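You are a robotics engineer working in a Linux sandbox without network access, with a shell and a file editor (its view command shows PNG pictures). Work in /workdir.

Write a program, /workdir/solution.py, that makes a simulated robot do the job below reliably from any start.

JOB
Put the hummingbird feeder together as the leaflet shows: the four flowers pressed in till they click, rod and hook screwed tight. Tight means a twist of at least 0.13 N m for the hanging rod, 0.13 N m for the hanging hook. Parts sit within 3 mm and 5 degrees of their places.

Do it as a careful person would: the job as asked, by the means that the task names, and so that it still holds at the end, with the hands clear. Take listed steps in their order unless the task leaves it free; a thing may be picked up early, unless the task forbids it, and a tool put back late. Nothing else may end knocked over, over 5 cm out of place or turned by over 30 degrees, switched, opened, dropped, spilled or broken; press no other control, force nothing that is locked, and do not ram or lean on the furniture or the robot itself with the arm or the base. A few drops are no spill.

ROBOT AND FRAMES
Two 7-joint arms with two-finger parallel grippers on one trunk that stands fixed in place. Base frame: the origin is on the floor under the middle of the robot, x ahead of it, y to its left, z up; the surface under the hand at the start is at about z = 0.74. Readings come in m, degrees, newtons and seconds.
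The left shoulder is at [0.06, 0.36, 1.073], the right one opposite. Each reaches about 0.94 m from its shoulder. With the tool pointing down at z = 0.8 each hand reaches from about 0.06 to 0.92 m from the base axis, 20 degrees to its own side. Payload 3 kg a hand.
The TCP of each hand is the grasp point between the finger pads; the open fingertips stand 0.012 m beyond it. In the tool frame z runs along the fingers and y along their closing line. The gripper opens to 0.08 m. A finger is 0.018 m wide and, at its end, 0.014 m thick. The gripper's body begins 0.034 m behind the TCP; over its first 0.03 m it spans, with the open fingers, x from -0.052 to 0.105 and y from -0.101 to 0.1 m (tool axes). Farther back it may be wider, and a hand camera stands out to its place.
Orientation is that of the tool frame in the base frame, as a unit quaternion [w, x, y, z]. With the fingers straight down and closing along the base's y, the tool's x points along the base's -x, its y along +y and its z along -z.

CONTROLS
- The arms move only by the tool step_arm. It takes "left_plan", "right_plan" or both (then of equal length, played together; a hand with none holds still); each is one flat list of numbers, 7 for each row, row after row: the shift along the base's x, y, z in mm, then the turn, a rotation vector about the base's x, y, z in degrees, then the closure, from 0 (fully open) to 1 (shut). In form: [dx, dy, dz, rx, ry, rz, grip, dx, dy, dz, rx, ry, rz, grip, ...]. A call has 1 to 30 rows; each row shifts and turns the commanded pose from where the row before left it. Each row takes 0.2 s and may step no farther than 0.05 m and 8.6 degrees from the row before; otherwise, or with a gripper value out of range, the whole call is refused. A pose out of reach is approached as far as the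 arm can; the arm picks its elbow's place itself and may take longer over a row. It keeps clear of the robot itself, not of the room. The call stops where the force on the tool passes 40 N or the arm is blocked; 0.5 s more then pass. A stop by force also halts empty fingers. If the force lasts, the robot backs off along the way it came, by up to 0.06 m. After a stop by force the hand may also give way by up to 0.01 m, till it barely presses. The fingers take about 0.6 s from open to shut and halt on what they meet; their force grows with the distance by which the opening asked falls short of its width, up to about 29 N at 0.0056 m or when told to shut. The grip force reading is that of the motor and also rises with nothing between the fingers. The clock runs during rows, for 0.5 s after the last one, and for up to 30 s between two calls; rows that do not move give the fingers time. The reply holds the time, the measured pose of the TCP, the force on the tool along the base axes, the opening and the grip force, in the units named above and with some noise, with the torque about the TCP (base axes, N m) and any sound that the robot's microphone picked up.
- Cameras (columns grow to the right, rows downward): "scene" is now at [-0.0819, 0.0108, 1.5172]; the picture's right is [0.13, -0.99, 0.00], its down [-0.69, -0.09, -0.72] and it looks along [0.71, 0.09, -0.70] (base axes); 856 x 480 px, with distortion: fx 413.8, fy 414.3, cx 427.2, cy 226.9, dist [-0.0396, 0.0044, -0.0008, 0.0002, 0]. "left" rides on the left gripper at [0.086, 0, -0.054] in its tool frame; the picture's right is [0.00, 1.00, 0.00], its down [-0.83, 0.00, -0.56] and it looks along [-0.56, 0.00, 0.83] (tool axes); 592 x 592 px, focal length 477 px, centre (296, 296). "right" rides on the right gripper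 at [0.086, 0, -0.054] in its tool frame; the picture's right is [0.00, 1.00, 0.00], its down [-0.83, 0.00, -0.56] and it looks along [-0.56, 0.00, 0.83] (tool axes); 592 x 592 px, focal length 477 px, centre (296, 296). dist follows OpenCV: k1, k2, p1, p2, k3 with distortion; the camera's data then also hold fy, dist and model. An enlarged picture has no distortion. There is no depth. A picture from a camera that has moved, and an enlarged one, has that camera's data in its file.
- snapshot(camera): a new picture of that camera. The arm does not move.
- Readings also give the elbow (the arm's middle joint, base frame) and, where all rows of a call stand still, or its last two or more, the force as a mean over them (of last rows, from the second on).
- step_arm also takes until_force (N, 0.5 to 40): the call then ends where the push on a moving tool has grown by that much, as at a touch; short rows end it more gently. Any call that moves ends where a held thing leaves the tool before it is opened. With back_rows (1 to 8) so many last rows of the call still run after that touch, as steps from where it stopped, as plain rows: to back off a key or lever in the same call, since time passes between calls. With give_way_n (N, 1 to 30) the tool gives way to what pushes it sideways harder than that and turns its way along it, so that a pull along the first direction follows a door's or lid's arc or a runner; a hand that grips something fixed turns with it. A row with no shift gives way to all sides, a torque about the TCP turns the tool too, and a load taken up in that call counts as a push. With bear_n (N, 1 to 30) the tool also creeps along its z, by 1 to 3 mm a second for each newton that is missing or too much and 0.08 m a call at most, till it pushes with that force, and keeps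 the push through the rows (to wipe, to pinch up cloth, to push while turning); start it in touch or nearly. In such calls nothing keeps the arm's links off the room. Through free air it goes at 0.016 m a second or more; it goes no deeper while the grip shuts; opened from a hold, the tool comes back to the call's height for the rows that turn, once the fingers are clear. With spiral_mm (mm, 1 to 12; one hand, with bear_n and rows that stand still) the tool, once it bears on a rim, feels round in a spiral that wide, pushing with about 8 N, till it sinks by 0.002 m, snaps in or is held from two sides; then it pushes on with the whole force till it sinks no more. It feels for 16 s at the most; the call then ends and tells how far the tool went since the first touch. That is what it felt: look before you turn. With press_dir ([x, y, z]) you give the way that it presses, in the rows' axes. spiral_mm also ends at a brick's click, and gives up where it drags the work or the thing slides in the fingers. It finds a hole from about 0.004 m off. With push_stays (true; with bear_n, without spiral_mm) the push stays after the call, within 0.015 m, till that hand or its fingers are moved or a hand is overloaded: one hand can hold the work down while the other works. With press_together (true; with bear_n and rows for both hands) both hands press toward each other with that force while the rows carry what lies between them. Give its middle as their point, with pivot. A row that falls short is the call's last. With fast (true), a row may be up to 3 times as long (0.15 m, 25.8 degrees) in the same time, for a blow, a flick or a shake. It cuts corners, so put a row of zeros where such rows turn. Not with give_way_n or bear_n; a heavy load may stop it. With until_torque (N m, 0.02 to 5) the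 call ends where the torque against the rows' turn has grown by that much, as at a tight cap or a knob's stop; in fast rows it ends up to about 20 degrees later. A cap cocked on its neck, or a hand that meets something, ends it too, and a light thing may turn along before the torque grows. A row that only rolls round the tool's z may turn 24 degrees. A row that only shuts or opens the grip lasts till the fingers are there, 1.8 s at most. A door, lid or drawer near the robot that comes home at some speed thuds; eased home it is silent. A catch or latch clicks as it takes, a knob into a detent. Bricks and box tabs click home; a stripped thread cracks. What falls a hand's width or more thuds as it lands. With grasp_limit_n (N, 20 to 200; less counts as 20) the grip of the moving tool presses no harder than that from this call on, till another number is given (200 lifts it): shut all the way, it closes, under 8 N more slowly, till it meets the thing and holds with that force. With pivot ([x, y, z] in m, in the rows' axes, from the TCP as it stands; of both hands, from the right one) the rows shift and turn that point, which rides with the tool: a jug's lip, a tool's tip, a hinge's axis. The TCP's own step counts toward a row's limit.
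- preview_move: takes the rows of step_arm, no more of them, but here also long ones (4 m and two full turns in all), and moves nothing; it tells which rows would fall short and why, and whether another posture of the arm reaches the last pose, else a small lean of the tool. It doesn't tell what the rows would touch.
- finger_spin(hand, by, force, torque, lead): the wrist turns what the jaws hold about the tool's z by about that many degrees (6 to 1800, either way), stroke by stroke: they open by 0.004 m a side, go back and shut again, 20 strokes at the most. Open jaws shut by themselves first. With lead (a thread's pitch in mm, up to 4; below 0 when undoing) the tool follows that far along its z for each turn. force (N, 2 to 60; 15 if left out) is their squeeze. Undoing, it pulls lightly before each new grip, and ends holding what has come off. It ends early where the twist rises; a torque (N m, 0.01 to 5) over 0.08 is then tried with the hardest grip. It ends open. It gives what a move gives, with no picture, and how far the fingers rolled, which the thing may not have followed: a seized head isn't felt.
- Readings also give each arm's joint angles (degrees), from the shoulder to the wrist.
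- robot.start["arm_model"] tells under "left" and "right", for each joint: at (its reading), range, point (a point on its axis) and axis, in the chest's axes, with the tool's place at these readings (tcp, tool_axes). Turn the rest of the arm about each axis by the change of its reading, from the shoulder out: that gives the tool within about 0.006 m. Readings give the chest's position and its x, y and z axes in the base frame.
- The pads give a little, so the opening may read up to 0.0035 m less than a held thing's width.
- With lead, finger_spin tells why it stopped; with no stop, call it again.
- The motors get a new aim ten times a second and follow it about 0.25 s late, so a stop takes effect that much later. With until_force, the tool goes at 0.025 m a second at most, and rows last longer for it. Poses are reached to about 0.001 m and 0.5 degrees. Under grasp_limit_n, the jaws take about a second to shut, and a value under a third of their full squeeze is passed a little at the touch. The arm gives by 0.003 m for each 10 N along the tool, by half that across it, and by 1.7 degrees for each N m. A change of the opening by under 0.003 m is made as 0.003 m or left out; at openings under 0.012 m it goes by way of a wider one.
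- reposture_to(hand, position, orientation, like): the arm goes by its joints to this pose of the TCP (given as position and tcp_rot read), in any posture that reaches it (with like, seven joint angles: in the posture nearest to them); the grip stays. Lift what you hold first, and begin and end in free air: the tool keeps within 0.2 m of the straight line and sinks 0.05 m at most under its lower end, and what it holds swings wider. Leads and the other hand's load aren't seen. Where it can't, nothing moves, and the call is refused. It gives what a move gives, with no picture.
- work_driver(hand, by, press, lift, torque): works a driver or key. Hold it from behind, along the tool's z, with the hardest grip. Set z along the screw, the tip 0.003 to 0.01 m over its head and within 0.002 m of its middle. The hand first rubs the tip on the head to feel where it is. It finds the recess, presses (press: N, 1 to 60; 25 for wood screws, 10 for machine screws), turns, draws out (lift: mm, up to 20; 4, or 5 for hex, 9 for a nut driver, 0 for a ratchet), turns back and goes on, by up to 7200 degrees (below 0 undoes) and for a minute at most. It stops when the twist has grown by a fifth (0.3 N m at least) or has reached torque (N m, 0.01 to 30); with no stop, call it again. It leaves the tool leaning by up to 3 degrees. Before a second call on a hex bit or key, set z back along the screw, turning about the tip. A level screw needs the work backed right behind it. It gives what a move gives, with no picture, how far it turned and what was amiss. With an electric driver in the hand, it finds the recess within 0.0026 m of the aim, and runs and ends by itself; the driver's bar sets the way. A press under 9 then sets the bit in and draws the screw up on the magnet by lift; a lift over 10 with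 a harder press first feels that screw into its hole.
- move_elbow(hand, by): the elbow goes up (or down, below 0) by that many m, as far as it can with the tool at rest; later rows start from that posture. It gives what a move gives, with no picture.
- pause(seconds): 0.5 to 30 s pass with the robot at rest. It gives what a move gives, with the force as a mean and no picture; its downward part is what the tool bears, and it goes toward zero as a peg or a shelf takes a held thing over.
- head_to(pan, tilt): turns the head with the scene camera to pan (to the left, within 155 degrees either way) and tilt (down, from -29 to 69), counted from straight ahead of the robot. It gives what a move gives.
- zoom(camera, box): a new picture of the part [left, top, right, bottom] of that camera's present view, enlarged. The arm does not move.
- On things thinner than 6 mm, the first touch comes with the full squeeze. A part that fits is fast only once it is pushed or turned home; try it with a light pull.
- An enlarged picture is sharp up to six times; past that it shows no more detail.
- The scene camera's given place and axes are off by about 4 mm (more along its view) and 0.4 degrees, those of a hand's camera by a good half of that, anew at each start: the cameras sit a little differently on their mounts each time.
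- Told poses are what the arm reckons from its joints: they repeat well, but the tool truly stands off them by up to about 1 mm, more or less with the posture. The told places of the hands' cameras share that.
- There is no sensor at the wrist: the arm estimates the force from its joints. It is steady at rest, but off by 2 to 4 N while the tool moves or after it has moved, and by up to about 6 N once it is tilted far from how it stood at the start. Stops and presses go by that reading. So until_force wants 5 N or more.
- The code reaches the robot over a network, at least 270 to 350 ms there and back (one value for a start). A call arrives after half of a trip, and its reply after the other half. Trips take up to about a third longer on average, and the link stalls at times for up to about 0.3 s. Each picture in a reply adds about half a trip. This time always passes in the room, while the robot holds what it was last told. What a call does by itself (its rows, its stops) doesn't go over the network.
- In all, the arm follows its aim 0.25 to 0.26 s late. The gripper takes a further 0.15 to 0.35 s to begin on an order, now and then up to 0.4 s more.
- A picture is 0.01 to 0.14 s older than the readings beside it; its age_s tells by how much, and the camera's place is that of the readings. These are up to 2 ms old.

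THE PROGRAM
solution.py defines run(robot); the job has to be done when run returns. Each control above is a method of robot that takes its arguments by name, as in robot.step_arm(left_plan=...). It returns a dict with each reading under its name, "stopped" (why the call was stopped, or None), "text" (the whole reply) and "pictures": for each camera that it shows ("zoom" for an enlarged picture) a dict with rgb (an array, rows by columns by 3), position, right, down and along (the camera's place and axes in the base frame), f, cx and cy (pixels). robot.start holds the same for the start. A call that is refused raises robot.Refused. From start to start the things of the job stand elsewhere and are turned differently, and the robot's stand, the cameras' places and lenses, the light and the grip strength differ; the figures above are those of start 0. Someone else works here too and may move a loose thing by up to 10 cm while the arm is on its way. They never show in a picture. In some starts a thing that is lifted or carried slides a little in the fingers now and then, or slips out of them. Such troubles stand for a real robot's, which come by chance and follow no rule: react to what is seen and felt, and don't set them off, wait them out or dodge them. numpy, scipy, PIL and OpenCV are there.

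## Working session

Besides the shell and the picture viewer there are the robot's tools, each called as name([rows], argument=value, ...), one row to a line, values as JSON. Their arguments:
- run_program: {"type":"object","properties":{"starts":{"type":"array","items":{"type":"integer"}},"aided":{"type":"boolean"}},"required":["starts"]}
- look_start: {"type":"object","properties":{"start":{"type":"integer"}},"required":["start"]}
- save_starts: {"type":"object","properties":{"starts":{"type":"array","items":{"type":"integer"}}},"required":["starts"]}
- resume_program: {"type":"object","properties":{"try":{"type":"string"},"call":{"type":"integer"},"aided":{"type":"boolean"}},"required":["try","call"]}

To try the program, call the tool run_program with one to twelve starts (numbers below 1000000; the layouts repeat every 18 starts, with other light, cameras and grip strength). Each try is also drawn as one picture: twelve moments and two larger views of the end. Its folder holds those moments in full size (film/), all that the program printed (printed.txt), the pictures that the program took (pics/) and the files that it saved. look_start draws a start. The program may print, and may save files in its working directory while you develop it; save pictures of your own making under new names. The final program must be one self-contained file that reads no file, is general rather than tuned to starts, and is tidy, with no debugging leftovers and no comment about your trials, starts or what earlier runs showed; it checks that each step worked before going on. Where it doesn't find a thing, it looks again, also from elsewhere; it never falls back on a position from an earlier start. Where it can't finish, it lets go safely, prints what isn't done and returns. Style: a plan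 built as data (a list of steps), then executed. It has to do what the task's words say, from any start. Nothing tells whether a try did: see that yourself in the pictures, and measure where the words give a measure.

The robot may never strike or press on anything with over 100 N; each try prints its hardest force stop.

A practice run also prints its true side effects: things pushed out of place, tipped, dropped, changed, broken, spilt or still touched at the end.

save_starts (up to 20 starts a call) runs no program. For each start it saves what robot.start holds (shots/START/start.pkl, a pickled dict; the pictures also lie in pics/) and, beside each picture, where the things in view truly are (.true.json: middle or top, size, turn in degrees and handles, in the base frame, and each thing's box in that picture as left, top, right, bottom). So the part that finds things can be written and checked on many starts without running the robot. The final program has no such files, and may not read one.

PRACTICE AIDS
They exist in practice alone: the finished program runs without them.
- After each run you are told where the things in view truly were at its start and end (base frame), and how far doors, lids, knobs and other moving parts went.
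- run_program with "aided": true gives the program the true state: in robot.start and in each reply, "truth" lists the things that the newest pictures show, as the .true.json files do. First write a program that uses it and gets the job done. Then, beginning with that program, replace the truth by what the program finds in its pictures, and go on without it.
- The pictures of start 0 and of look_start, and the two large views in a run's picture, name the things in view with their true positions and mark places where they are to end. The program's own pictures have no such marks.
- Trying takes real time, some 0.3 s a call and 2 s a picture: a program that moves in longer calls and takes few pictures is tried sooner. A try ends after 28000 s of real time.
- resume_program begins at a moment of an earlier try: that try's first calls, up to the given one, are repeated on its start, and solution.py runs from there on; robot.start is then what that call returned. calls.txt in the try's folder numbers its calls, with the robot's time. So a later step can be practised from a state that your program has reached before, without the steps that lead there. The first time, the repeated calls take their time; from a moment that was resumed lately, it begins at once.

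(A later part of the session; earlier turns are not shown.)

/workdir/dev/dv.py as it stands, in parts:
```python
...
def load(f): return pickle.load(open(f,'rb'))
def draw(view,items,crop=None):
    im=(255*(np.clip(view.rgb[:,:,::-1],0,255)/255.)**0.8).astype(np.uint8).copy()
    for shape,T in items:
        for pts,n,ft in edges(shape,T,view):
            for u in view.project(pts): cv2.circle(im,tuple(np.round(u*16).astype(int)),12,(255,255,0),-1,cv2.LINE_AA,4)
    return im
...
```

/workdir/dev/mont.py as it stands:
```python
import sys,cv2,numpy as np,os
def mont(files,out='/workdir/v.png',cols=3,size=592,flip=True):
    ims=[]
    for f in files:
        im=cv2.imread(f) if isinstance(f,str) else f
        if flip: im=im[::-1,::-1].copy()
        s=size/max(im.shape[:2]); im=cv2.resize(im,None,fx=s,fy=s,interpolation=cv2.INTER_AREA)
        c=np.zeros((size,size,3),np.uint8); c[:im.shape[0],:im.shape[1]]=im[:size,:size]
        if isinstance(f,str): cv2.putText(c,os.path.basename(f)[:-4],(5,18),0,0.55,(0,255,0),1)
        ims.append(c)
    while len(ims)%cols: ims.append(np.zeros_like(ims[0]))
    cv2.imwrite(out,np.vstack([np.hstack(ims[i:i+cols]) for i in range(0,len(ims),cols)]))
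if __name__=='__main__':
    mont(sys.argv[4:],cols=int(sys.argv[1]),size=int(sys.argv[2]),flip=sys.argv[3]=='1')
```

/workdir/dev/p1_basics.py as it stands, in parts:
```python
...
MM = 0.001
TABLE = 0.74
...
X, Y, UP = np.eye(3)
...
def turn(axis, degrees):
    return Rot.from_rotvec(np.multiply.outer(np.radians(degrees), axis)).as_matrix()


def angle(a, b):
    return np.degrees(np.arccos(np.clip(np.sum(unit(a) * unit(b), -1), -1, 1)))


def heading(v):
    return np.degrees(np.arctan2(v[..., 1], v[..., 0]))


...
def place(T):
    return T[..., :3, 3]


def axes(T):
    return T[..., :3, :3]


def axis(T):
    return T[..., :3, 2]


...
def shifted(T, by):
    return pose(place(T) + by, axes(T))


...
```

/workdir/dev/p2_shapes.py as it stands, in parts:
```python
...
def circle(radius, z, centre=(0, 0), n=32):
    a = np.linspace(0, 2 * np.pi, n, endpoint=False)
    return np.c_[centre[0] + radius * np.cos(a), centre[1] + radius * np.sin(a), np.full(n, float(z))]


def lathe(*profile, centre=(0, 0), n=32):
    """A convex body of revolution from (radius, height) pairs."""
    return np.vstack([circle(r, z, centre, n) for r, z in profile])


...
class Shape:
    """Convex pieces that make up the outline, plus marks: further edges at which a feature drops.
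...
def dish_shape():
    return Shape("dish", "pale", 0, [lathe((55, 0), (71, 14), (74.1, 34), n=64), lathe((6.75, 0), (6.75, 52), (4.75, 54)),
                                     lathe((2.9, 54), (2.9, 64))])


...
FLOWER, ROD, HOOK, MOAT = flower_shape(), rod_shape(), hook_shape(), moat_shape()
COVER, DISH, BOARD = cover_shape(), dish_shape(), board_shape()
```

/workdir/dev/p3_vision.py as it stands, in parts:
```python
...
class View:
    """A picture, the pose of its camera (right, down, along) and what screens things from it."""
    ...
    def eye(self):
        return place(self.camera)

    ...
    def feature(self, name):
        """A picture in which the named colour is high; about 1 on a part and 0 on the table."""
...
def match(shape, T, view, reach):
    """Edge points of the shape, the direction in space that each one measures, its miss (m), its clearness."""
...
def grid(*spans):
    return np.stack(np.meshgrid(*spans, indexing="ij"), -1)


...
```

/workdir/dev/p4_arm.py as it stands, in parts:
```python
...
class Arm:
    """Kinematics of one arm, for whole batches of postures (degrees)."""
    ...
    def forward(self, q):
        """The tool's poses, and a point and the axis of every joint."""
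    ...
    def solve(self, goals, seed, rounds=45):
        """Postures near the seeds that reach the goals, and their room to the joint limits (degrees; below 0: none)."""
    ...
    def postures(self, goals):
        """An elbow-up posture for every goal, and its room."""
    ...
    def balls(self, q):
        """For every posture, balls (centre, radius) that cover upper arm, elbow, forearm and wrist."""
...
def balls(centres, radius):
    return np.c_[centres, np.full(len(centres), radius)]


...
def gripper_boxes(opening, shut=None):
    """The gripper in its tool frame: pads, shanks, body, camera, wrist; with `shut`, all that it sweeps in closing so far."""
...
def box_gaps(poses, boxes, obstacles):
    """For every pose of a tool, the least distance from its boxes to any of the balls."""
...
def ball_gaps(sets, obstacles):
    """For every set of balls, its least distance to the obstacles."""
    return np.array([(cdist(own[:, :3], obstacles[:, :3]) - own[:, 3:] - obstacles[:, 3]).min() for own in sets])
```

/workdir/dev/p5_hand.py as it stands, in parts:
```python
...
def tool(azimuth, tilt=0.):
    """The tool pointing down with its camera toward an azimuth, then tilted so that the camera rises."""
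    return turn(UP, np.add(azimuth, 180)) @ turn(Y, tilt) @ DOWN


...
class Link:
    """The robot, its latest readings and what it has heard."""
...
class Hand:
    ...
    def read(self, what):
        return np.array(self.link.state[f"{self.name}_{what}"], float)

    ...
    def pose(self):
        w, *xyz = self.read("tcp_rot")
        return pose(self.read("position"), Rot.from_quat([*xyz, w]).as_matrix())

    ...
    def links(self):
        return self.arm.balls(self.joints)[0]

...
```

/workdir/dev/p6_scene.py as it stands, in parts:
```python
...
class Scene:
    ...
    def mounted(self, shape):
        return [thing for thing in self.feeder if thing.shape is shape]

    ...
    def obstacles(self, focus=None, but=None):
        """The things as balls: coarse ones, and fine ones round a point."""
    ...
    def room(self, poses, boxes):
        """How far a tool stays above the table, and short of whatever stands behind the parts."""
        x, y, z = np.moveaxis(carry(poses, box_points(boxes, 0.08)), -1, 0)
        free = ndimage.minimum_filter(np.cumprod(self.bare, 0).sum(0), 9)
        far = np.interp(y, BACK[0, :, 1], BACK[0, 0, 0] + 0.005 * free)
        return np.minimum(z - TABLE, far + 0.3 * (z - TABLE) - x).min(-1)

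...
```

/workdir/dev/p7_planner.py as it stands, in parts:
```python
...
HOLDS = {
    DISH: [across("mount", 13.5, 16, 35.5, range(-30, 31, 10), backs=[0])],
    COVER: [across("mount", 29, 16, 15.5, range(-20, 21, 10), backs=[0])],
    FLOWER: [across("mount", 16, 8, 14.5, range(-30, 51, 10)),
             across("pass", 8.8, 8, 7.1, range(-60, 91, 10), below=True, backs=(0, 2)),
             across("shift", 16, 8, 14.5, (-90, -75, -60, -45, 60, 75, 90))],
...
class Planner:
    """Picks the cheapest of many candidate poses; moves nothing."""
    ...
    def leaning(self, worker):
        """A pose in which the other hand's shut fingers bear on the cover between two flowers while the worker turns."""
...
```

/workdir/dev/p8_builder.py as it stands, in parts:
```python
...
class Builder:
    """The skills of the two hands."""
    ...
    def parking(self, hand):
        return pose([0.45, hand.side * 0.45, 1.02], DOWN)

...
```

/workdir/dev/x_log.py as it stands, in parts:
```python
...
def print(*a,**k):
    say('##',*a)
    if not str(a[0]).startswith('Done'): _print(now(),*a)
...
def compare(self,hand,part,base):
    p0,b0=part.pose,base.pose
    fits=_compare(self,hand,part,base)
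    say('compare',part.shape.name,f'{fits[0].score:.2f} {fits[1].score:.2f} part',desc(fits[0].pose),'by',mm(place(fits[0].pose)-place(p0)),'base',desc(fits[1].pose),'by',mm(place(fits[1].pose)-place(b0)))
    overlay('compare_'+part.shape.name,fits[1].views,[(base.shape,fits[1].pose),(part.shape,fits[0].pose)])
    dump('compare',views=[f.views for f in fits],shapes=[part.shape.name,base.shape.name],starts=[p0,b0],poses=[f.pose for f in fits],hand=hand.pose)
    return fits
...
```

resume_program(try="027_start1", call=283, aided=true)

```text
start 1: the program ran to its end; ended at 671 s after 140 calls; force stops 0; side effects: none; picture: runs/029_start1/film.png
truly, at the start (base frame, m): nectar dish middle [0.787, 0.116, 0.772], turned -88.0 degrees; feeder cover middle [0.655, 0.334, 0.752], turned -101.0 degrees; ant moat middle [0.767, -0.073, 0.76], turned -90.0 degrees; feeder flower middle [0.678, 0.029, 0.753], turned 14.0 degrees; feeder flower middle [0.638, -0.12, 0.751], turned 171.0 degrees; feeder flower middle [0.827, -0.26, 0.751], turned 171.0 degrees; feeder flower middle [0.641, -0.163, 0.751], turned -82.0 degrees; hanging rod middle [0.767, -0.135, 0.812], turned -90.0 degrees; hanging hook middle [0.671, -0.219, 0.778], turned -43.0 degrees; feeder parts board middle [0.735, -0.135, 0.753], turned -90.0 degrees
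truly, at the end (base frame, m): nectar dish middle [0.555, 0.139, 0.772], turned 141.0 degrees; feeder cover middle [0.555, 0.139, 0.78], turned -171.0 degrees; ant moat middle [0.767, -0.073, 0.76], turned -90.0 degrees; feeder flower middle [0.607, 0.148, 0.781], turned 144.0 degrees; feeder flower middle [0.564, 0.088, 0.781], turned -146.0 degrees; feeder flower middle [0.547, 0.19, 0.781], turned -37.0 degrees; feeder flower middle [0.504, 0.131, 0.781], turned -51.0 degrees; hanging rod middle [0.555, 0.139, 0.86], turned -173.0 degrees; hanging hook middle [0.671, -0.219, 0.778], turned -43.0 degrees; feeder parts board middle [0.735, -0.135, 0.753], turned -90.0 degrees
```

```bash
cd /workdir; grep -v travel runs/029_start1/log.txt | cut -c1-200
```

```text
[ 284  449.8] ===== 6 screw the rod on
[ 284  449.8]  pickup  -> right mount hold0 cost 1.0 [766.4, -133.6, 745.8] t0.1 h-2
[ 288  457.8]  sight right rod 0.84 moved(tool) [-0.2, 1.8, -1.2] 0.2deg [766.3, -135.6, 747.0] t0.2 h-2
[ 292  465.2]  take rod -> 20.1
[ 294  467.9]  sight right rod 0.78 moved(tool) [0.7, -0.4, -1.4] 0.8deg [766.4, -134.7, 797.9] t0.6 h-1
[ 294  467.9]   park left
[ 298  478.2]  lookout right -> cost 3.1
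[ 302  483.8]  compare rod 0.82 0.81 part [555.2, 139.6, 818.4] t0.3 h-87 by [-0.4, 0.8, 0.3] base [554.9, 137.6, 768.1] t0.1 h4 by [-0.2, -1.2, 0.2]
[ 305  490.1]    ~ step_arm right {'until_force': 6} stopped in row 1 (right hand): force F [1.2, 0.3, 1.7] at [554.6, 138.9, 894.4]
[ 305  490.1] insert  -> load [554.9, 137.7, 798.4] t0.1 h-86 seat [554.8, 137.6, 791.9] t0.0 h-86
[ 305  490.1] start_thread right
[ 305  490.1]  park left
[ 311  511.9] come_over rod
[ 311  511.9]  park left
[ 315  521.2]  sight right rod 0.72 moved(tool) [0.5, 0.2, 0.3] 0.4deg [555.9, 137.2, 797.3] t0.3 h124
[ 321  530.7] asis start rod [556.0, 137.0, 862.0] 36.0 0 cover -36.0 hand [556.1, 137.2, 894.7] -25 F [ 0.  -0.9  1. ] 0.045
[ 324  534.1]   shut rod [556.0, 137.0, 862.0] 36.0 0 cover -36.0 hand [556.1, 137.2, 894.7] -25 F [-0.1 -1.   1.3] 0.0198
[ 327  539.4]   turned rod [556.0, 137.0, 861.0] -144.0 0 cover -36.0 hand [556.3, 137.3, 894.0] 155 F [ 2.1 -1.3  5.4] 0.0198
[ 330  543.3]   open rod [556.0, 137.0, 861.0] -144.0 0 cover -36.0 hand [556.3, 137.4, 894.0] 155 F [ 1.  -0.8  0.3] 0.045
[ 333  548.1]   back rod [556.0, 137.0, 862.0] -75.0 0 cover -36.0 hand [555.3, 137.1, 891.9] -25 F [0.4 1.2 3.9] 0.045
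[ 334  548.1] sight right rod 0.78 moved(tool) [0.2, -0.1, 0.4] 0.3deg [555.8, 137.3, 797.0] t0.3 h123
[ 339  554.3] high start rod [556.0, 137.0, 862.0] -75.0 0 cover -36.0 hand [555.8, 137.9, 899.3] -25 F [-0.7 -0.7  1.9] 0.045
[ 342  557.9]   shut rod [556.0, 138.0, 862.0] -75.0 0 cover -36.0 hand [555.8, 137.8, 899.2] -25 F [-1.1 -1.1  1.8] 0.0195
[ 345  563.1]   turned rod [556.0, 138.0, 861.0] 106.0 0 cover -37.0 hand [557.1, 137.9, 898.4] 155 F [-0.9 -2.8  8.7] 0.0195
[ 348  567.0]   open rod [556.0, 138.0, 861.0] 106.0 0 cover -37.0 hand [557.1, 137.8, 898.4] 154 F [-0.8 -0.2  2.3] 0.0453
[ 351  571.7]   back rod [556.0, 138.0, 861.0] 106.0 0 cover -37.0 hand [555.9, 138.0, 894.4] -25 F [-0.4  1.2  2.1] 0.0453
[ 352  571.7] sight right rod 0.71 moved(tool) [0.1, -1.0, 0.7] 0.2deg [556.1, 138.2, 796.4] t0.2 h124
[ 356  576.5] nobear start rod [556.0, 138.0, 861.0] 106.0 0 cover -37.0 hand [556.0, 138.1, 893.5] -25 F [-0.2  1.3  2.1] 0.0453
[ 359  580.5]   shut rod [556.0, 138.0, 861.0] 106.0 0 cover -37.0 hand [556.0, 138.1, 893.4] -25 F [0.2 1.9 2.3] 0.0198
[ 362  585.8]   turned rod [556.0, 138.0, 861.0] -73.0 0 cover -97.0 hand [556.4, 138.0, 893.2] 155 F [2.8 0.3 1.4] 0.0198
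[ 365  590.2]   open rod [556.0, 138.0, 861.0] -73.0 0 cover -97.0 hand [556.5, 138.1, 893.5] 155 F [2.8 0.6 1.4] 0.0446
[ 368  595.0]   back rod [556.0, 138.0, 861.0] -73.0 0 cover -97.0 hand [556.3, 137.6, 893.9] -25 F [0.8 1.4 1.3] 0.0446
[ 369  595.0] sight right rod 0.71 moved(tool) [-0.5, 0.2, 0.4] 0.3deg [555.3, 138.2, 795.9] t0.3 h124
[ 373  599.7] slow start rod [556.0, 138.0, 861.0] -73.0 0 cover -97.0 hand [555.3, 138.4, 892.9] -25 F [0.7 1.6 0.9] 0.0446
[ 376  603.9]   shut rod [556.0, 138.0, 861.0] -73.0 0 cover -97.0 hand [555.3, 138.4, 893.0] -25 F [0.8 0.8 3.4] 0.0195
[ 379  610.6]   turned rod [556.0, 139.0, 860.0] 107.0 0 cover -97.0 hand [556.2, 138.3, 892.4] 155 F [ 1.4 -1.3  5.9] 0.0195
[ 382  614.6]   open rod [556.0, 139.0, 860.0] 107.0 0 cover -97.0 hand [556.2, 138.2, 892.4] 155 F [0.7 0.4 0.2] 0.0446
[ 385  619.4]   back rod [556.0, 139.0, 860.0] -173.0 0 cover -97.0 hand [554.8, 138.3, 890.6] -25 F [-0.3  0.8  4.9] 0.0446
[ 386  619.4] sight right rod 0.73 moved(tool) [0.4, -0.7, 0.3] 0.4deg [555.6, 138.9, 795.7] t0.4 h125
[ 391  625.5] nobear high start rod [556.0, 139.0, 860.0] -173.0 0 cover -97.0 hand [555.2, 139.1, 897.9] -25 F [ 0.  -0.2  1.8] 0.0446
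[ 394  629.5]   shut rod [556.0, 139.0, 861.0] -173.0 0 cover -97.0 hand [555.2, 139.0, 897.9] -25 F [-0.4 -0.6  1.7] 0.0198
[ 397  634.9]   turned rod [554.0, 139.0, 860.0] 7.0 0 cover -109.0 hand [554.9, 138.8, 897.5] 155 F [0.5 1.8 0.6] 0.0198
[ 400  639.2]   open rod [554.0, 140.0, 860.0] 7.0 0 cover -109.0 hand [554.9, 139.1, 897.7] 155 F [ 0.7  1.5 -0.4] 0.0446
[ 403  644.0]   back rod [554.0, 140.0, 860.0] 7.0 0 cover -109.0 hand [555.5, 138.9, 897.8] -25 F [0.2 0.6 1.8] 0.0446
[ 404  644.0] sight right rod 0.67 moved(tool) [-1.2, -0.1, 0.1] 0.1deg [554.4, 139.5, 795.6] t0.1 h125
[ 409  650.2] bear3 start rod [554.0, 140.0, 860.0] 7.0 0 cover -109.0 hand [554.4, 139.0, 898.6] -25 F [1.2 0.2 1.6] 0.0446
[ 412  655.2]   shut rod [554.0, 140.0, 860.0] 7.0 0 cover -109.0 hand [554.7, 139.6, 897.6] -25 F [ 1.1 -0.3  2.1] 0.0198
[ 415  660.5]   turned rod [555.0, 139.0, 860.0] -173.0 0 cover -171.0 hand [554.6, 139.3, 897.0] 155 F [ 0.9 -0.4  3.9] 0.0198
[ 418  664.0]   open rod [555.0, 139.0, 860.0] -173.0 0 cover -171.0 hand [554.6, 139.4, 896.0] 155 F [ 0.6 -0.3  1.8] 0.0446
[ 421  669.4]   back rod [555.0, 139.0, 860.0] -173.0 0 cover -171.0 hand [554.8, 139.1, 895.5] -25 F [0.5 1.5 2.4] 0.0446
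[ 422  669.4] sight right rod 0.73 moved(tool) [0.8, -0.2, 0.6] 0.3deg [554.8, 139.5, 795.0] t0.3 h125
```

```bash
cd /workdir; cat >> dev/dv.py <<'E'
SHAPES={s.name:s for s in (FLOWER,ROD,HOOK,MOAT,COVER,DISH,BOARD)}
def undump(f):
    d=load(f); out=[]
    for vs in d['views']:
        o=[]
        for w in vs:
            v=View.__new__(View); v.__dict__.update(w); v.rgb=cv2.imdecode(w['rgb'],1).astype(np.float32)/.8; v.features={}; o.append(v)
        out.append(o)
    d['views']=out; return d
def mm(v): return np.round(np.asarray(v)/MM,1).tolist()
def desc(T): return f"{mm(place(T))} t{angle(axis(T),UP):.1f} h{heading(axes(T)@X):.0f}"
class Rb: pass
class Un(pickle.Unpickler):
    def persistent_load(s,p): return SHAPES[p[1]] if p[0]=='shape' else HOLDS[SHAPES[p[1]]][p[2]] if p[0]=='hold' else s.link if p[0]=='link' else globals()[p[1]]
def state(run,k):
    r=Rb(); r.start=load(f"/workdir/shots/{int(run.split('start')[1])%18}/start.pkl"); link=Link(r); u=Un(open(f'/workdir/runs/{run}/state{k}.pkl','rb')); u.link=link
    B=Builder.__new__(Builder); B.link=link; B.scene,B.hands,link.state['arm_model'],n=u.load(); B.planner=Planner(B.scene,B.hands); B.other=B.planner.other
    return B
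def put(hand,T,q=None):
    if q is None: q=hand.arm.postures(T)[0][0]
    x,y,z,w=Rot.from_matrix(axes(T)).as_quat(); hand.link.state.update({hand.name+'_position':place(T),hand.name+'_tcp_rot':[w,x,y,z],hand.name+'_joint angles':q})
E
cat > dev/t.py <<'E'
exec(open('/workdir/dev/dv.py').read())
ims=[]
for run,n,truth in (('027_start1',0,(552,140)),('027_start4',0,(554,140)),('027_start7',0,None),('027_start15',0,None),('027_start15',1,None)):
    f=sorted(glob.glob(f'runs/{run}/d*compare.pkl'))[n]; d=undump(f); v=d['views'][1][1]
    print(f,desc(d['starts'][1]),desc(d['poses'][1]),'elev',90-angle(v.eye-place(d['poses'][1]),UP), mm(v.eye-place(d['poses'][1])))
    im=draw(v,[(DISH,d['starts'][1])]); ims.append(im[:330][::-1,::-1])
    ft=np.clip(v.feature('pale')*128+64,0,255).astype(np.uint8); ims.append(cv2.cvtColor(ft,cv2.COLOR_GRAY2BGR)[:330][::-1,::-1])
ims=[cv2.resize(i,(592,330)) for i in ims]
cv2.imwrite('/tmp/m.png',np.vstack([np.hstack(ims[0:6:2]),np.hstack(ims[1:6:2]),np.hstack([ims[6],ims[7],ims[8]])]))
E
python3 dev/t.py; grep -E "TRUTH nectar|sight.*dish" runs/027_start{7,15,4}/printed.txt | awk -F: '!s[$1]++ || c[$1]++<2' | cut -c1-170
```

```text
runs/027_start1/d0132_compare.pkl [551.0, 140.8, 739.9] t0.0 h-2 [553.3, 137.3, 739.6] t0.1 h-2 elev 28.82928792110289 [77.2, -309.4, 175.5]
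runs/027_start4/d0060_compare.pkl [553.7, 139.6, 739.9] t0.0 h0 [554.6, 136.4, 739.8] t0.1 h1 elev 28.655049623218964 [81.9, -311.1, 175.8]
runs/027_start7/d0060_compare.pkl [553.8, 169.4, 740.0] t0.0 h-1 [554.9, 165.9, 739.9] t0.0 h0 elev 28.119246811386958 [78.1, -309.4, 170.5]
runs/027_start15/d0058_compare.pkl [562.0, 179.7, 740.1] t0.1 h1 [562.4, 179.0, 739.8] t0.0 h1 elev 35.73690352756533 [149.9, -266.7, 220.1]
runs/027_start15/d0108_compare.pkl [562.5, 179.9, 740.1] t0.0 h0 [563.6, 182.3, 739.7] t0.0 h-0 elev 28.82508844817432 [161.7, 273.9, 175.1]
runs/027_start7/printed.txt:[  29   35.6] sight left dish 1.00 moved(tool) [0.3, -0.8, -0.8] 0.3deg [777.6, 175.9, 740.8] t0.3 h5
runs/027_start7/printed.txt:[  41   56.7] sight left dish 0.65 moved(tool) [-0.6, -0.2, -0.0] 0.0deg [553.8, 169.4, 740.0] t0.0 h-1
runs/027_start7/printed.txt:[  43   59.0]    TRUTH nectar dish [554.0, 170.0, 772.0] yaw -21.0 tilt 0
runs/027_start15/printed.txt:[  29   34.2] sight left dish 0.84 moved(tool) [0.3, -0.4, 0.5] 0.3deg [815.6, 179.7, 739.5] t0.3 h6
runs/027_start15/printed.txt:[  41   55.8] sight left dish 0.87 moved(tool) [-0.2, 0.2, -0.0] 0.1deg [562.0, 179.7, 740.1] t0.1 h1
runs/027_start15/printed.txt:[  43   58.3]    TRUTH nectar dish [562.0, 180.0, 772.0] yaw -171.0 tilt 0
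runs/027_start4/printed.txt:[  29   33.0] sight left dish 0.91 moved(tool) [-0.2, -2.2, -0.4] 0.2deg [760.8, 74.9, 740.4] t0.2 h-3
runs/027_start4/printed.txt:[  41   54.7] sight left dish 0.84 moved(tool) [-0.5, -0.3, 0.1] 0.0deg [553.7, 139.6, 739.9] t0.0 h0
runs/027_start4/printed.txt:[  43   56.9]    TRUTH nectar dish [554.0, 140.0, 772.0] yaw -126.0 tilt 0
```

View /tmp/m.png

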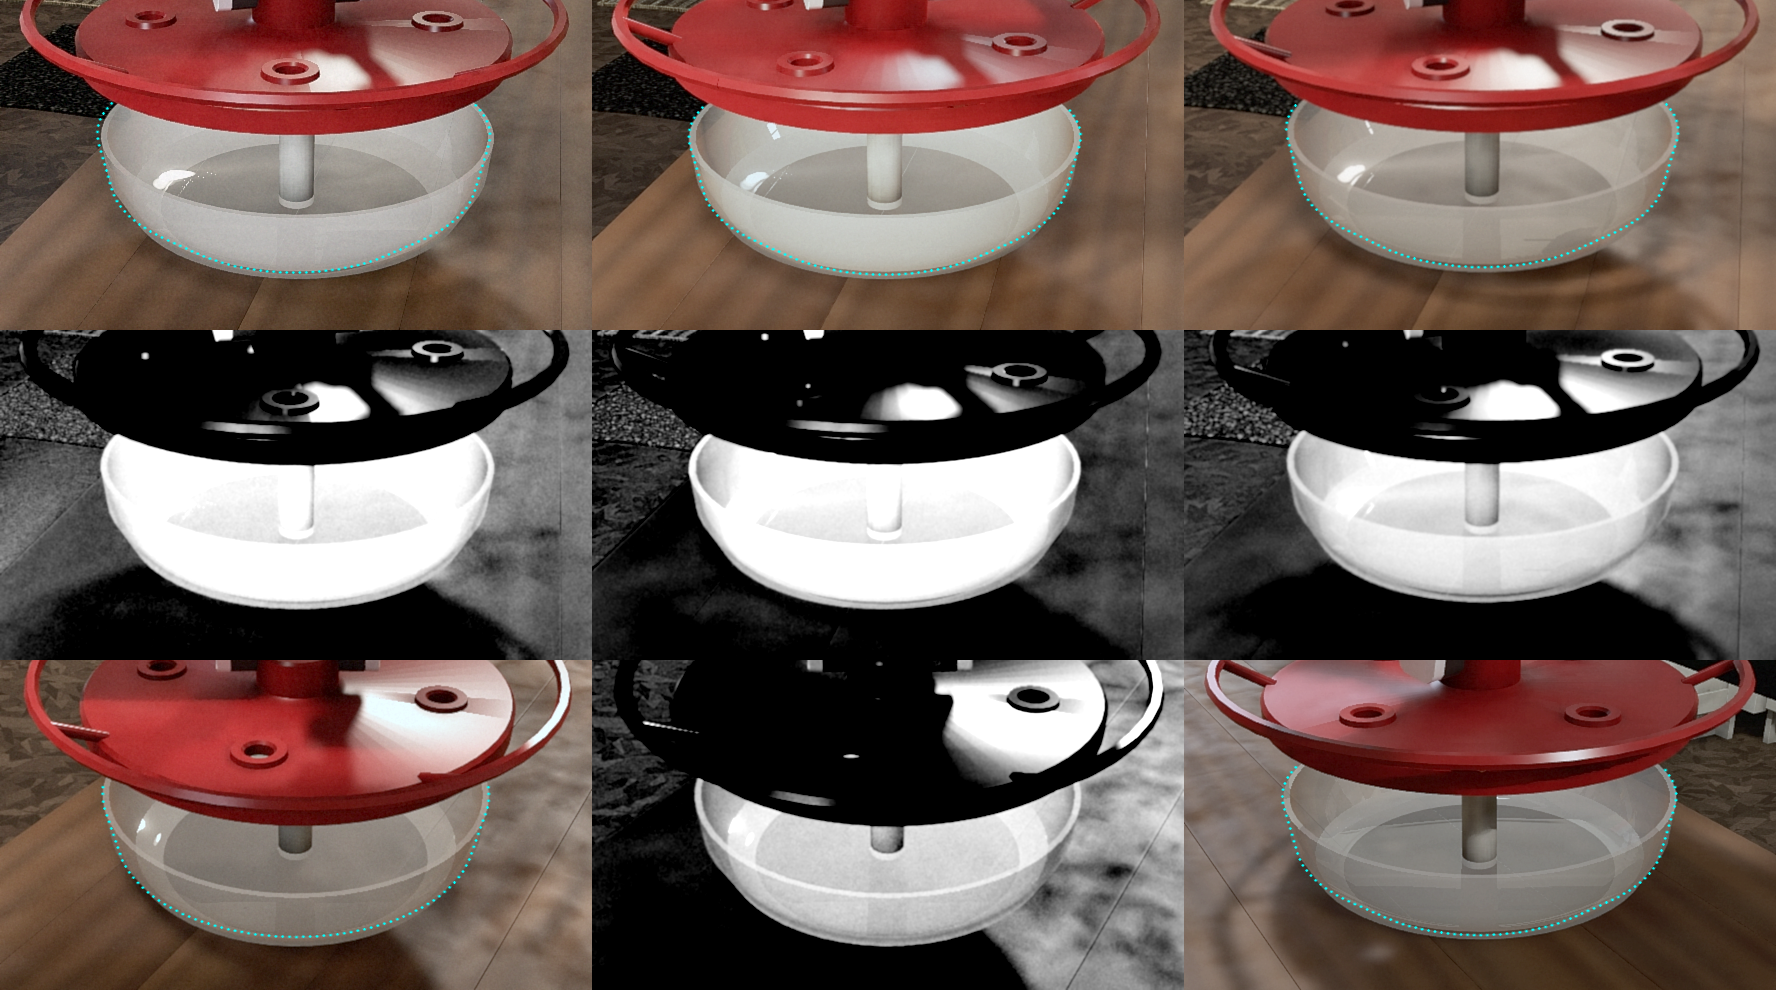

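```bash
cd /workdir; cat > dev/t.py <<'E'
exec(open('/workdir/dev/dv.py').read())
from scipy.optimize import minimize
D=[]
for run,n,xy in (('027_start1',0,(552.2,140.3)),('027_start4',0,(553.8,139.8)),('027_start7',0,(553.9,169.7)),('027_start15',0,(562,179.8)),('027_start15',1,(562,179.8))):
    d=undump(sorted(glob.glob(f'runs/{run}/d*compare.pkl'))[n]); D.append((d['views'][1][1],pose([xy[0]*MM,xy[1]*MM,TABLE])))
def shape(p): return Shape("dish","pale",0,[lathe((p[0],0),(p[1],p[2]),(p[3],p[4]),(74.1,34),n=64)])
def cost(p,show=False):
    S=shape(p); c=0
    for v,T in D:
        pts,way,miss,clear=match(S,T,v,3*MM); w=clear; c+=np.sum(w*np.minimum(np.abs(miss)/MM,2.5))/w.sum()
        if show:
            z=np.round((pts[:,2]-TABLE)/MM/5)*5; print({int(k):round(float(np.median(miss[z==k])/MM),1) for k in np.unique(z)},round(clear.mean(),2))
    return c
cost([55,63,7,71,14],1)
for p0 in ([58,65,6,71,14],[57,68,8,72,20]):
    r=minimize(cost,p0,method='Nelder-Mead',options=dict(maxfev=250,initial_simplex=np.vstack([p0,p0+np.eye(5)*1.5]))); print(r.x,r.fun); cost(r.x,1)
E
python3 dev/t.py
cat > dev/t2.py <<'E'
exec(open('/workdir/dev/dv.py').read())
B=state('027_start1',6); sc=B.scene; l,r=B.hands; cov=sc.mounted(COVER)[0]
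rod=[t for t in sc.loose if t.shape is ROD][0]; sc.loose.remove(rod); rod.pose=cov.pose@pose([0,0,.024]); sc.feeder.append(rod)
put(l,B.parking(l)); B.link.state['right_opening']=.045
put(r,pose(place(rod.pose)+UP*.097,tool(-60))); print(r.joints)
self=B.planner; worker=r; helper=l; cover=cov
gap, aside, tilt = grid((45, 135, 225, 315), range(-60, 61, 10), (-36, -40, -44)).reshape(-1, 3).T
gap = gap + heading(axes(cover.pose) @ X)
R = tool(gap + aside, tilt)
poses = pose(place(cover.pose) + turn(UP, gap) @ [0.047, 0, 0.0125] - R @ [0.009, 0, 0.012], R)
shell = np.vstack([worker.shell(worker.pose @ pose(R=turn(UP, spin))) for spin in (0, 20, 40)])
boxes = gripper_boxes(0); up=shifted(poses, UP * 5 * MM)
a=sc.room(up,boxes); b=box_gaps(up,boxes,sc.obstacles(place(cover.pose))); c=box_gaps(poses,boxes,shell)
for i in np.argsort(-np.minimum(np.minimum(a,b*3),c))[:8]: print(gap[i].round(),aside[i],tilt[i],mm([a[i],b[i],c[i]]),axis(poses[i]))
print(self.leaning(r))
E
python3 dev/t2.py
```

```text
{0: 2.4, 5: 3.2, 10: 3.2, 15: 0.3, 20: 1.3, 25: 1.2, 30: 0.7, 35: -0.1} 1.0
{0: 2.3, 5: 3.2, 10: 2.0, 15: 1.0, 20: 1.2, 25: 0.6, 30: 0.6, 35: -0.1} 1.0
{0: 2.5, 5: 1.9, 10: 1.4, 15: 0.1, 20: 1.5, 25: -0.5, 30: 0.1, 35: -0.1} 0.94
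{0: 3.3, 5: 3.3, 15: 1.9, 20: -1.4, 25: -0.7, 30: 0.1, 35: 0.2} 0.95
{0: 2.1, 5: 3.3, 10: 3.2, 15: 0.9, 20: 1.4, 25: -0.6, 30: -0.2, 35: -0.1} 0.97
[56.8923 66.1686  5.046  73.3555 19.5137] 1.1801886944027653
{5: 0.0, 10: -0.1, 15: 0.0, 20: -0.2, 25: -0.1, 30: 0.1, 35: -0.2} 1.0
{5: 0.0, 10: 0.2, 15: -0.0, 20: 0.0, 25: -0.1, 30: -0.0, 35: -0.2} 1.0
{5: 0.3, 10: -0.6, 15: 0.1, 20: 0.1, 25: -0.8, 30: -0.0, 35: -0.1} 0.93
{5: -0.0, 10: -0.0, 15: -0.1, 20: -0.1, 25: -0.4, 30: -0.2, 35: 0.1} 0.92
{5: -0.1, 10: -0.1, 15: -0.1, 20: -0.1, 25: -0.7, 30: -0.1, 35: -0.1} 0.97
[58.8335 66.3282  5.1771 73.6107 20.4426] 1.2175279416608153
{0: -0.0, 5: 0.0, 10: -0.2, 15: 0.1, 20: -0.0, 25: -0.2, 30: 0.0, 35: -0.2} 1.0
{0: -0.1, 5: 0.0, 10: -0.0, 15: 0.3, 20: -0.0, 25: -0.3, 30: -0.1, 35: -0.2} 1.0
{0: 0.1, 5: 0.3, 10: -0.6, 15: 0.2, 20: 0.1, 25: -0.9, 30: -0.1, 35: -0.1} 0.93
{5: -0.1, 10: -0.1, 15: -0.0, 20: -0.0, 25: -0.4, 30: 0.1, 35: 0.1} 0.92
{0: -0.3, 5: -0.1, 10: -0.1, 15: 0.0, 20: -0.1, 25: -0.8, 30: -0.2, 35: -0.1} 0.97
[ 38.3557  38.9856   8.3633  89.4143  -6.6642  52.0863 -71.0152]
139.0 -50 -44 [15.5, 5.0, 14.3] [-0.0138 -0.6945 -0.7193]
139.0 -30 -44 [15.5, 4.7, 14.0] [ 0.2246 -0.6574 -0.7193]
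139.0 -40 -44 [15.5, 4.2, 14.3] [ 0.107  -0.6864 -0.7193]
139.0 -20 -44 [15.5, 6.5, 12.4] [ 0.3353 -0.6084 -0.7193]
139.0 -40 -40 [23.4, 5.4, 10.0] [ 0.099  -0.6351 -0.766 ]
49.0 40 -44 [15.5, 3.6, 9.8] [-0.0138 -0.6945 -0.7193]
139.0 -30 -40 [23.4, 5.2, 9.7] [ 0.2078 -0.6083 -0.766 ]
49.0 50 -44 [15.5, 5.0, 9.3] [ 0.107  -0.6864 -0.7193]
None
```

```bash
cd /workdir; sed -i 's/lathe((55, 0), (71, 14), (74.1, 34), n=64), lathe((6.75, 0), (6.75, 52), (4.75, 54)),/lathe((57.5, 0), (66.2, 5.1), (73.1, 19.5), (74.1, 34), n=64),\n                                     lathe((6.75, 0), (6.75, 52), (4.75, 54)),/' dev/p2_shapes.py
cat >> dev/t2.py <<'E'
idx=np.argsort(-np.minimum(np.minimum(a,b*3),c))[:12]
q,room=l.arm.postures(poses[idx]); links=r.links()
print(room.round(),'\n',mm(ball_gaps(l.arm.balls(q),links)),'\n',mm(ball_gaps(l.arm.balls(q),shell)),'\n',mm(box_gaps(poses[idx],boxes,links)))
i=idx[0]
for k,bx in enumerate(boxes): print(k,mm(box_gaps(poses[[i]],[bx],shell)),mm(box_gaps(poses[[i]],[bx],links)),mm(sc.room(poses[[i]],[bx])))
print(mm(links))
E
python3 dev/t2.py | tail -18; grep -n "lathe((57.5" -A3 dev/p2_shapes.py
```

```text
49.0 50 -44 [15.5, 5.0, 9.3] [ 0.107  -0.6864 -0.7193]
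None
[28. 22. 25. 20. 20. 28. 19. 21. 20. 35. 24. 19.] 
 [31.1, 7.9, 20.0, -4.5, 8.3, 55.6, -6.3, 41.8, 20.2, 67.1, 19.5, -17.5] 
 [-17.9, -17.7, -16.2, -24.1, -35.7, -32.3, -34.3, -30.3, -29.5, -37.3, -35.8, -27.7] 
 [143.0, 125.7, 134.4, 115.8, 121.1, 151.8, 111.2, 138.3, 125.7, 165.7, 130.1, 104.8]
0 [70.7] [242.8] [40.4]
1 [70.7] [245.9] [40.4]
2 [58.2] [223.7] [52.0]
3 [57.9] [231.2] [52.0]
4 [35.6] [196.3] [63.8]
5 [25.6] [167.8] [71.9]
6 [14.3] [164.8] [105.0]
7 [136.4] [278.7] [10.5]
8 [94.7] [232.5] [48.6]
9 [29.3] [143.9] [93.9]
10 [15.3] [143.0] [97.5]
[[122.5, -310.8, 1171.1, 70.0], [169.2, -273.8, 1244.8, 70.0], [216.0, -236.8, 1318.5, 70.0], [456.0, 24.7, 1145.0, 75.0], [419.7, -17.0, 1188.0, 75.0], [383.5, -58.7, 1231.1, 75.0], [347.2, -100.3, 1274.1, 75.0], [311.0, -142.0, 1317.1, 75.0], [300.4, -230.3, 1261.7, 65.0], [216.1, -145.6, 1272.7, 65.0], [550.2, 26.4, 1095.9, 58.0], [497.4, 72.3, 1095.9, 58.0], [444.6, 118.2, 1095.9, 58.0]]
108:    return Shape("dish", "pale", 0, [lathe((57.5, 0), (66.2, 5.1), (73.1, 19.5), (74.1, 34), n=64),
109-                                     lathe((6.75, 0), (6.75, 52), (4.75, 54)),
110-                                     lathe((2.9, 54), (2.9, 64))])
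111-
```

```bash
cd /workdir; cat > dev/t2.py <<'E'
exec(open('/workdir/dev/dv.py').read())
B=state('027_start1',6); l,r=B.hands; B.link.state['right_opening']=.045
s,c=np.sin(np.radians(42)),np.cos(np.radians(42)); o=turn(UP,128)@X; z=-s*o-c*UP; x=c*o-s*UP; R=np.c_[x,np.cross(z,x),z]
T=pose([.5614,.1606,.7916],R); put(l,T); print(l.joints)
for az in (-30,-60,-90,-10):
    put(r,pose([.591,.122,.8885],tool(az))); 
    print(az,mm([ball_gaps(b[None,None],r.shell())[0] for b in l.links()]),mm(box_gaps(T[None],gripper_boxes(0),r.shell())),mm(ball_gaps(l.links()[None],r.links())))
print(mm(l.links()))
E
python3 dev/t2.py; ls runs/016_start1 runs/016_start1/film runs/017_start1/film
```

```text
[  16.7309   27.4431    4.4453  128.8344  124.2216   22.8549 -152.0846]
-30 [404.3, 378.8, 372.4, 42.5, 70.8, 109.0, 162.1, 222.1, 289.2, 303.0, -18.3, 25.5, 69.3] [24.0] [-21.0]
-60 [382.1, 362.4, 357.1, 26.5, 55.2, 93.7, 147.9, 209.1, 277.9, 292.9, -1.0, 14.6, 35.9] [29.8] [-21.5]
-90 [367.4, 362.6, 359.3, -10.4, 47.8, 93.0, 147.8, 209.3, 285.4, 288.6, -12.2, -26.4, 14.9] [13.1] [-21.9]
-10 [396.8, 370.7, 364.0, 31.0, 59.2, 98.1, 152.2, 213.3, 291.8, 291.5, -43.4, 15.6, 70.1] [9.8] [-20.5]
[[115.9, 343.0, 1185.1, 70.0], [157.7, 330.4, 1269.2, 70.0], [199.5, 317.9, 1353.4, 70.0], [449.9, 212.6, 1070.7, 75.0], [424.3, 224.7, 1134.7, 75.0], [398.7, 236.8, 1198.7, 75.0], [373.1, 248.9, 1262.8, 75.0], [347.5, 261.0, 1326.8, 75.0], [246.4, 234.6, 1317.5, 65.0], [288.8, 346.8, 1313.3, 65.0], [542.9, 217.7, 1019.5, 58.0], [479.2, 198.8, 997.6, 58.0], [415.5, 179.9, 975.6, 58.0]]
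runs/016_start1:
G.pkl
calls.txt
film
film.png
k001_rod.pkl
k001_rod.png
k002_rod.pkl
k002_rod.png
pics
printed.txt
solution.py

runs/016_start1/film:
00_615s.png
01_647s.png
02_697s.png
03_714s.png
04_733s.png
05_744s.png
06_767s.png
07_781s.png
08_795s.png
09_809s.png
10_837s.png
11_844s.png

runs/017_start1/film:
00_615s.png
01_648s.png
02_648s.png
03_656s.png
04_656s.png
05_672s.png
06_672s.png
07_679s.png
08_679s.png
09_687s.png
10_687s.png
11_691s.png
```

View /workdir/runs/016_start1/film/02_697s.png

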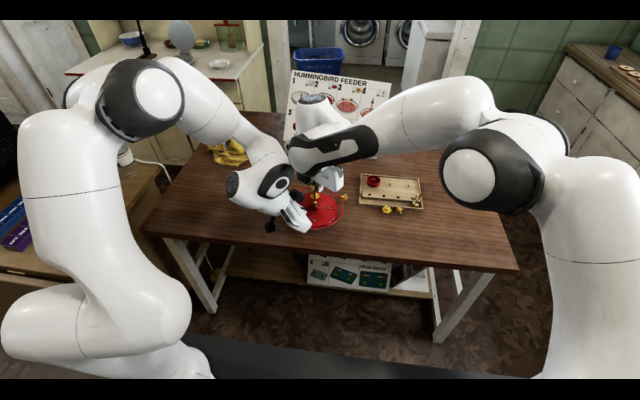

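```bash
cd /workdir; cat > dev/t2.py <<'E'
exec(open('/workdir/dev/dv.py').read())
ims=[]
for s in (1,0):
    r=Rb(); r.start=load(f'shots/{s}/start.pkl'); B=Builder(r); p=r.start['pictures']['scene']
    im=p['rgb'][:,:,::-1].copy(); im=cv2.resize(im,None,fx=2,fy=2); R=np.array([p['right'],p['down'],p['along']])
    for h in B.hands:
        print(h.name,h.arm.forward(h.joints)[2][0].round(2).tolist())
        for k,b in enumerate(h.links()):
            if k<3: continue
            l=R@(b[:3]-p['position']); n=l[:2]/l[2]; n=n*(1+p['dist'][0]*n@n); uv=2*(p['f']*n+[p['cx'],p['cy']])
            c=(0,0,255) if k==10 else (0,255,0) if k==12 else (255,128,0)
            cv2.circle(im,tuple(np.int32(uv)),int(2*p['f']*b[3]/l[2]),c,2 if k in(10,12) else 1)
    ims.append(im[:480])
cv2.imwrite('/tmp/m.png',np.vstack(ims))
E
python3 dev/t2.py
```

```text
left [[0.0, 0.0, -1.0], [0.1, 0.99, 0.0], [-0.09, 0.01, -1.0], [0.15, 0.99, -0.0], [-0.88, 0.13, 0.46], [0.15, 0.99, -0.0], [0.0, 0.0, 1.0]]
right [[0.0, 0.0, 1.0], [-0.1, 1.0, 0.0], [0.0, 0.0, 1.0], [-0.17, 0.99, 0.0], [0.87, 0.15, -0.46], [-0.17, 0.99, 0.0], [-0.0, 0.0, -1.0]]
left [[0.0, 0.0, -1.0], [0.35, 0.94, 0.0], [-0.09, 0.03, -1.0], [0.43, 0.9, -0.01], [-0.69, 0.33, 0.64], [0.43, 0.9, -0.0], [-0.0, 0.0, 1.0]]
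right [[0.0, 0.0, 1.0], [0.05, 1.0, 0.0], [-0.08, 0.0, 1.0], [0.04, 1.0, -0.0], [0.87, -0.03, -0.5], [0.04, 1.0, -0.0], [0.0, -0.0, -1.0]]
```

View /tmp/m.png

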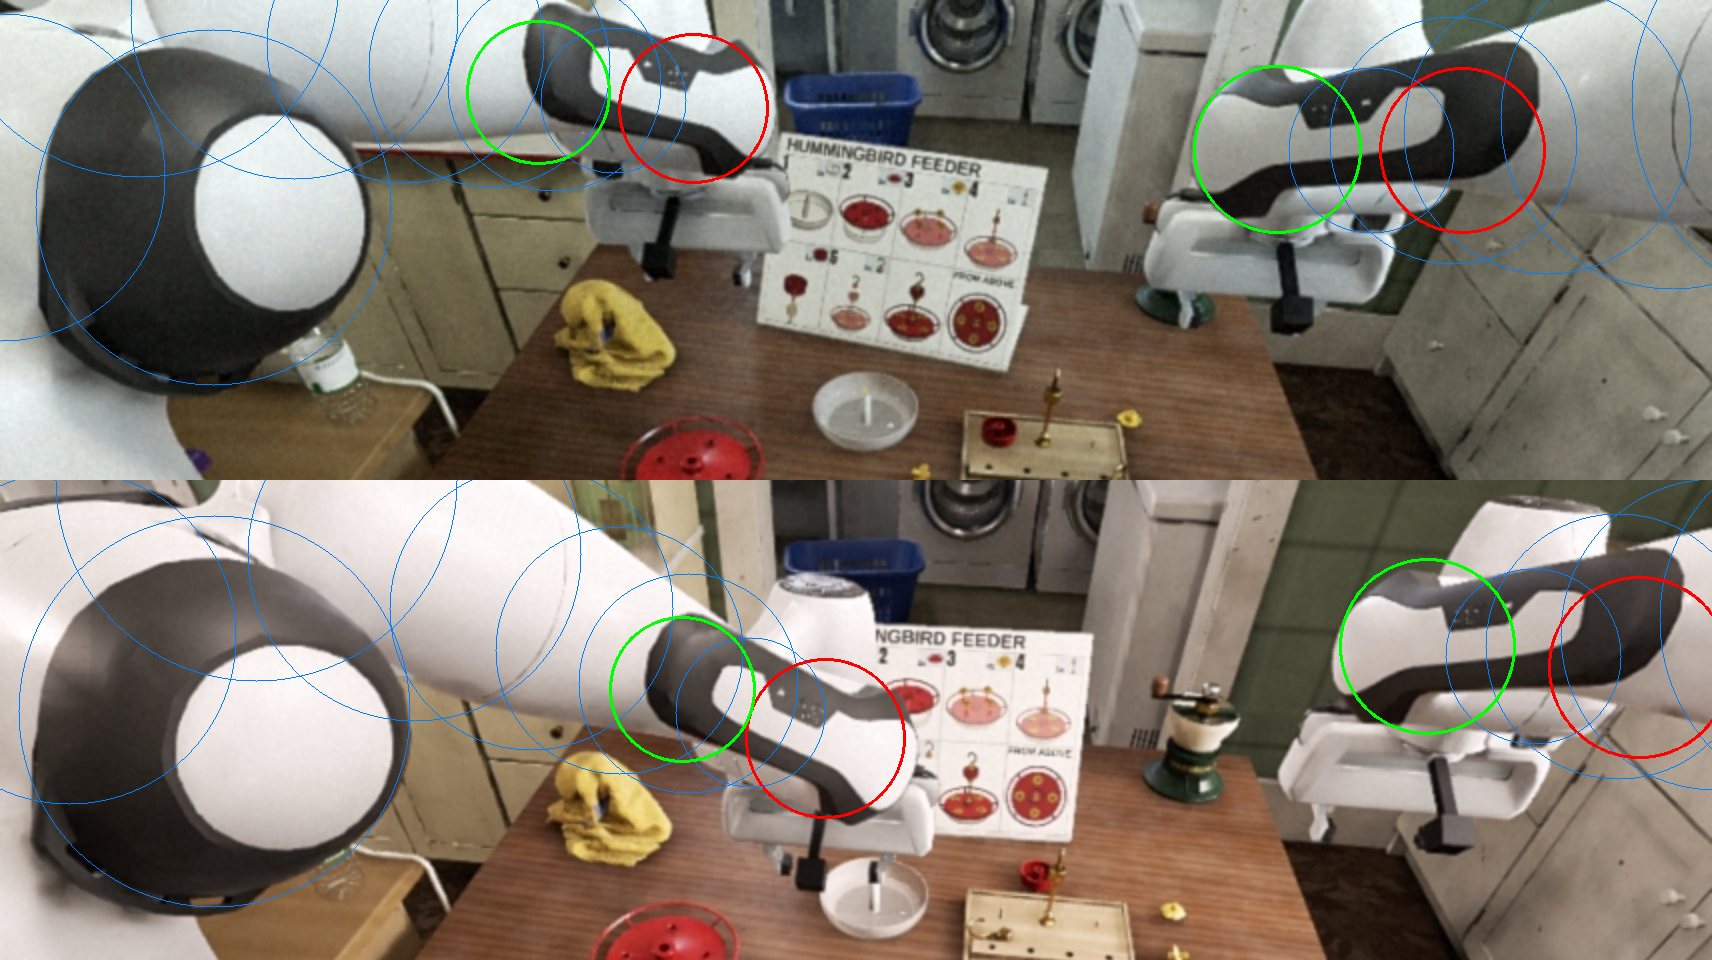

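```bash
cd /workdir; cat > dev/t2.py <<'E'
exec(open('/workdir/dev/dv.py').read())
B=state('027_start1',6); l,r=B.hands; B.link.state['right_opening']=.045; B.link.state['left_opening']=.045
print(l.arm.low,l.arm.high)
rng=np.random.default_rng(0)
for w,h in ((r,l),(l,r)):
  c=np.array([.555,.138,.768]); print('worker',w.name)
  for az in np.arange(30,171,20)*h.side:
    out=f'{az:5d}'
    for tilt in (-36,-43):
        R=tool(az,tilt); T=pose(c+turn(UP,az)@[.05,0,.0125]-R@[.009,0,.012],R)
        seeds=np.tile(Arm.EASY,(60,1))+rng.uniform(-1,1,(60,7))*[30,20,60,20,130,30,100]
        q=seeds
        for _ in range(3): q,room=h.arm.solve(np.tile(T,(60,1,1)),q,rounds=8)
        q0,r0=h.arm.postures(T); q=np.vstack([q0,q]); room=np.r_[r0,room]; ok=room>8; ok[0]=True; q=q[ok]
        best=(-9,); dflt=-9
        for waz in az+180+np.arange(-20,61,20):
            put(w,pose(c+UP*.122,tool(waz)))
            shell=np.vstack([w.shell(w.pose@pose(R=turn(UP,s))) for s in (0,15,30)])[::2]
            g=np.minimum(ball_gaps(h.arm.balls(q),np.vstack([shell,w.links()])),box_gaps(T[None],gripper_boxes(0),shell)+.02)
            i=g.argmax(); dflt=max(dflt,g[0])
            if g[i]>best[0]: best=(g[i],waz-az-180,q[i])
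        out+=f' | {tilt} default {dflt/MM:4.0f} best {best[0]/MM:4.0f} w{best[1]:3d} {best[2].round().astype(int).tolist()}'
    print(out)
E
python3 dev/t2.py
```

```text
[-164.  -99. -164.    6. -164.  -33. -209.] [164.  99. 164. 174. 164. 179. 119.]
worker right
   30 | -36 default  -48 best   -9 w 40 [-39, 73, 65, 97, -38, 75, -113] | -43 default  -28 best   13 w 40 [-38, 76, 64, 91, -32, 80, -117]
   50 | -36 default  -31 best    9 w 60 [-48, 69, 64, 109, -34, 58, -100] | -43 default  -12 best   34 w 40 [-51, 80, 69, 105, -38, 66, -99]
   70 | -36 default  -30 best   18 w 40 [-58, 72, 66, 121, -45, 45, -78] | -43 default   -2 best   34 w 40 [-55, 67, 62, 121, -25, 41, -93]
   90 | -36 default  -30 best   40 w 20 [-62, 69, 62, 131, -55, 27, -54] | -43 default   -4 best   47 w 20 [-63, 69, 61, 132, -42, 22, -68]
  110 | -36 default  -31 best  -30 w 20 [52, 29, -35, 135, 101, 41, -138] | -43 default   -8 best   -6 w 20 [47, 28, -33, 136, 106, 47, -146]
  130 | -36 default  -40 best  -37 w 20 [15, 24, 8, 134, 125, 16, -151] | -43 default  -16 best   -5 w  0 [-5, 25, 24, 135, 135, 20, -168]
  150 | -36 default  -63 best   15 w-20 [-46, 46, 55, 136, -142, 22, 100] | -43 default  -49 best   22 w-20 [-52, 51, 59, 139, -156, 28, 106]
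  170 | -36 default   -2 best   -2 w 60 [99, 51, -56, 135, 140, 18, -84] | -43 default   27 best   27 w 20 [111, 67, -62, 138, 149, 27, -76]
worker left
  -30 | -36 default  -23 best   10 w-20 [0, 84, 65, 61, -35, 77, -104] | -43 default    7 best   24 w-20 [1, 90, 72, 53, -36, 84, -105]
  -50 | -36 default  -11 best   18 w-20 [-12, 80, 64, 84, -36, 55, -84] | -43 default    9 best   39 w  0 [-15, 87, 70, 82, -37, 59, -86]
  -70 | -36 default    8 best   40 w 20 [-23, 87, 70, 97, -59, 44, -53] | -43 default   13 best   47 w 20 [-25, 89, 70, 98, -53, 40, -60]
  -90 | -36 default    8 best   40 w 20 [-18, 70, 56, 108, -59, 18, -27] | -43 default   12 best   12 w  0 [5, 48, 38, 110, 55, 12, -115]
 -110 | -36 default   40 best   40 w 20 [0, 15, 0, 110, 0, 65, -45] | -43 default   -6 best    0 w  0 [52, 39, -8, 109, 114, 22, -130]
 -130 | -36 default   40 best   40 w 20 [0, 15, 0, 110, 0, 65, -45] | -43 default  -26 best   47 w 20 [-25, 81, 66, 114, -135, 37, 67]
 -150 | -36 default   40 best   40 w 20 [0, 15, 0, 110, 0, 65, -45] | -43 default   21 best   21 w  0 [98, 60, -46, 104, 134, 8, -81]
 -170 | -36 default   40 best   40 w 20 [0, 15, 0, 110, 0, 65, -45] | -43 default   47 best   47 w 20 [0, 15, 0, 110, 0, 65, -45]
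```

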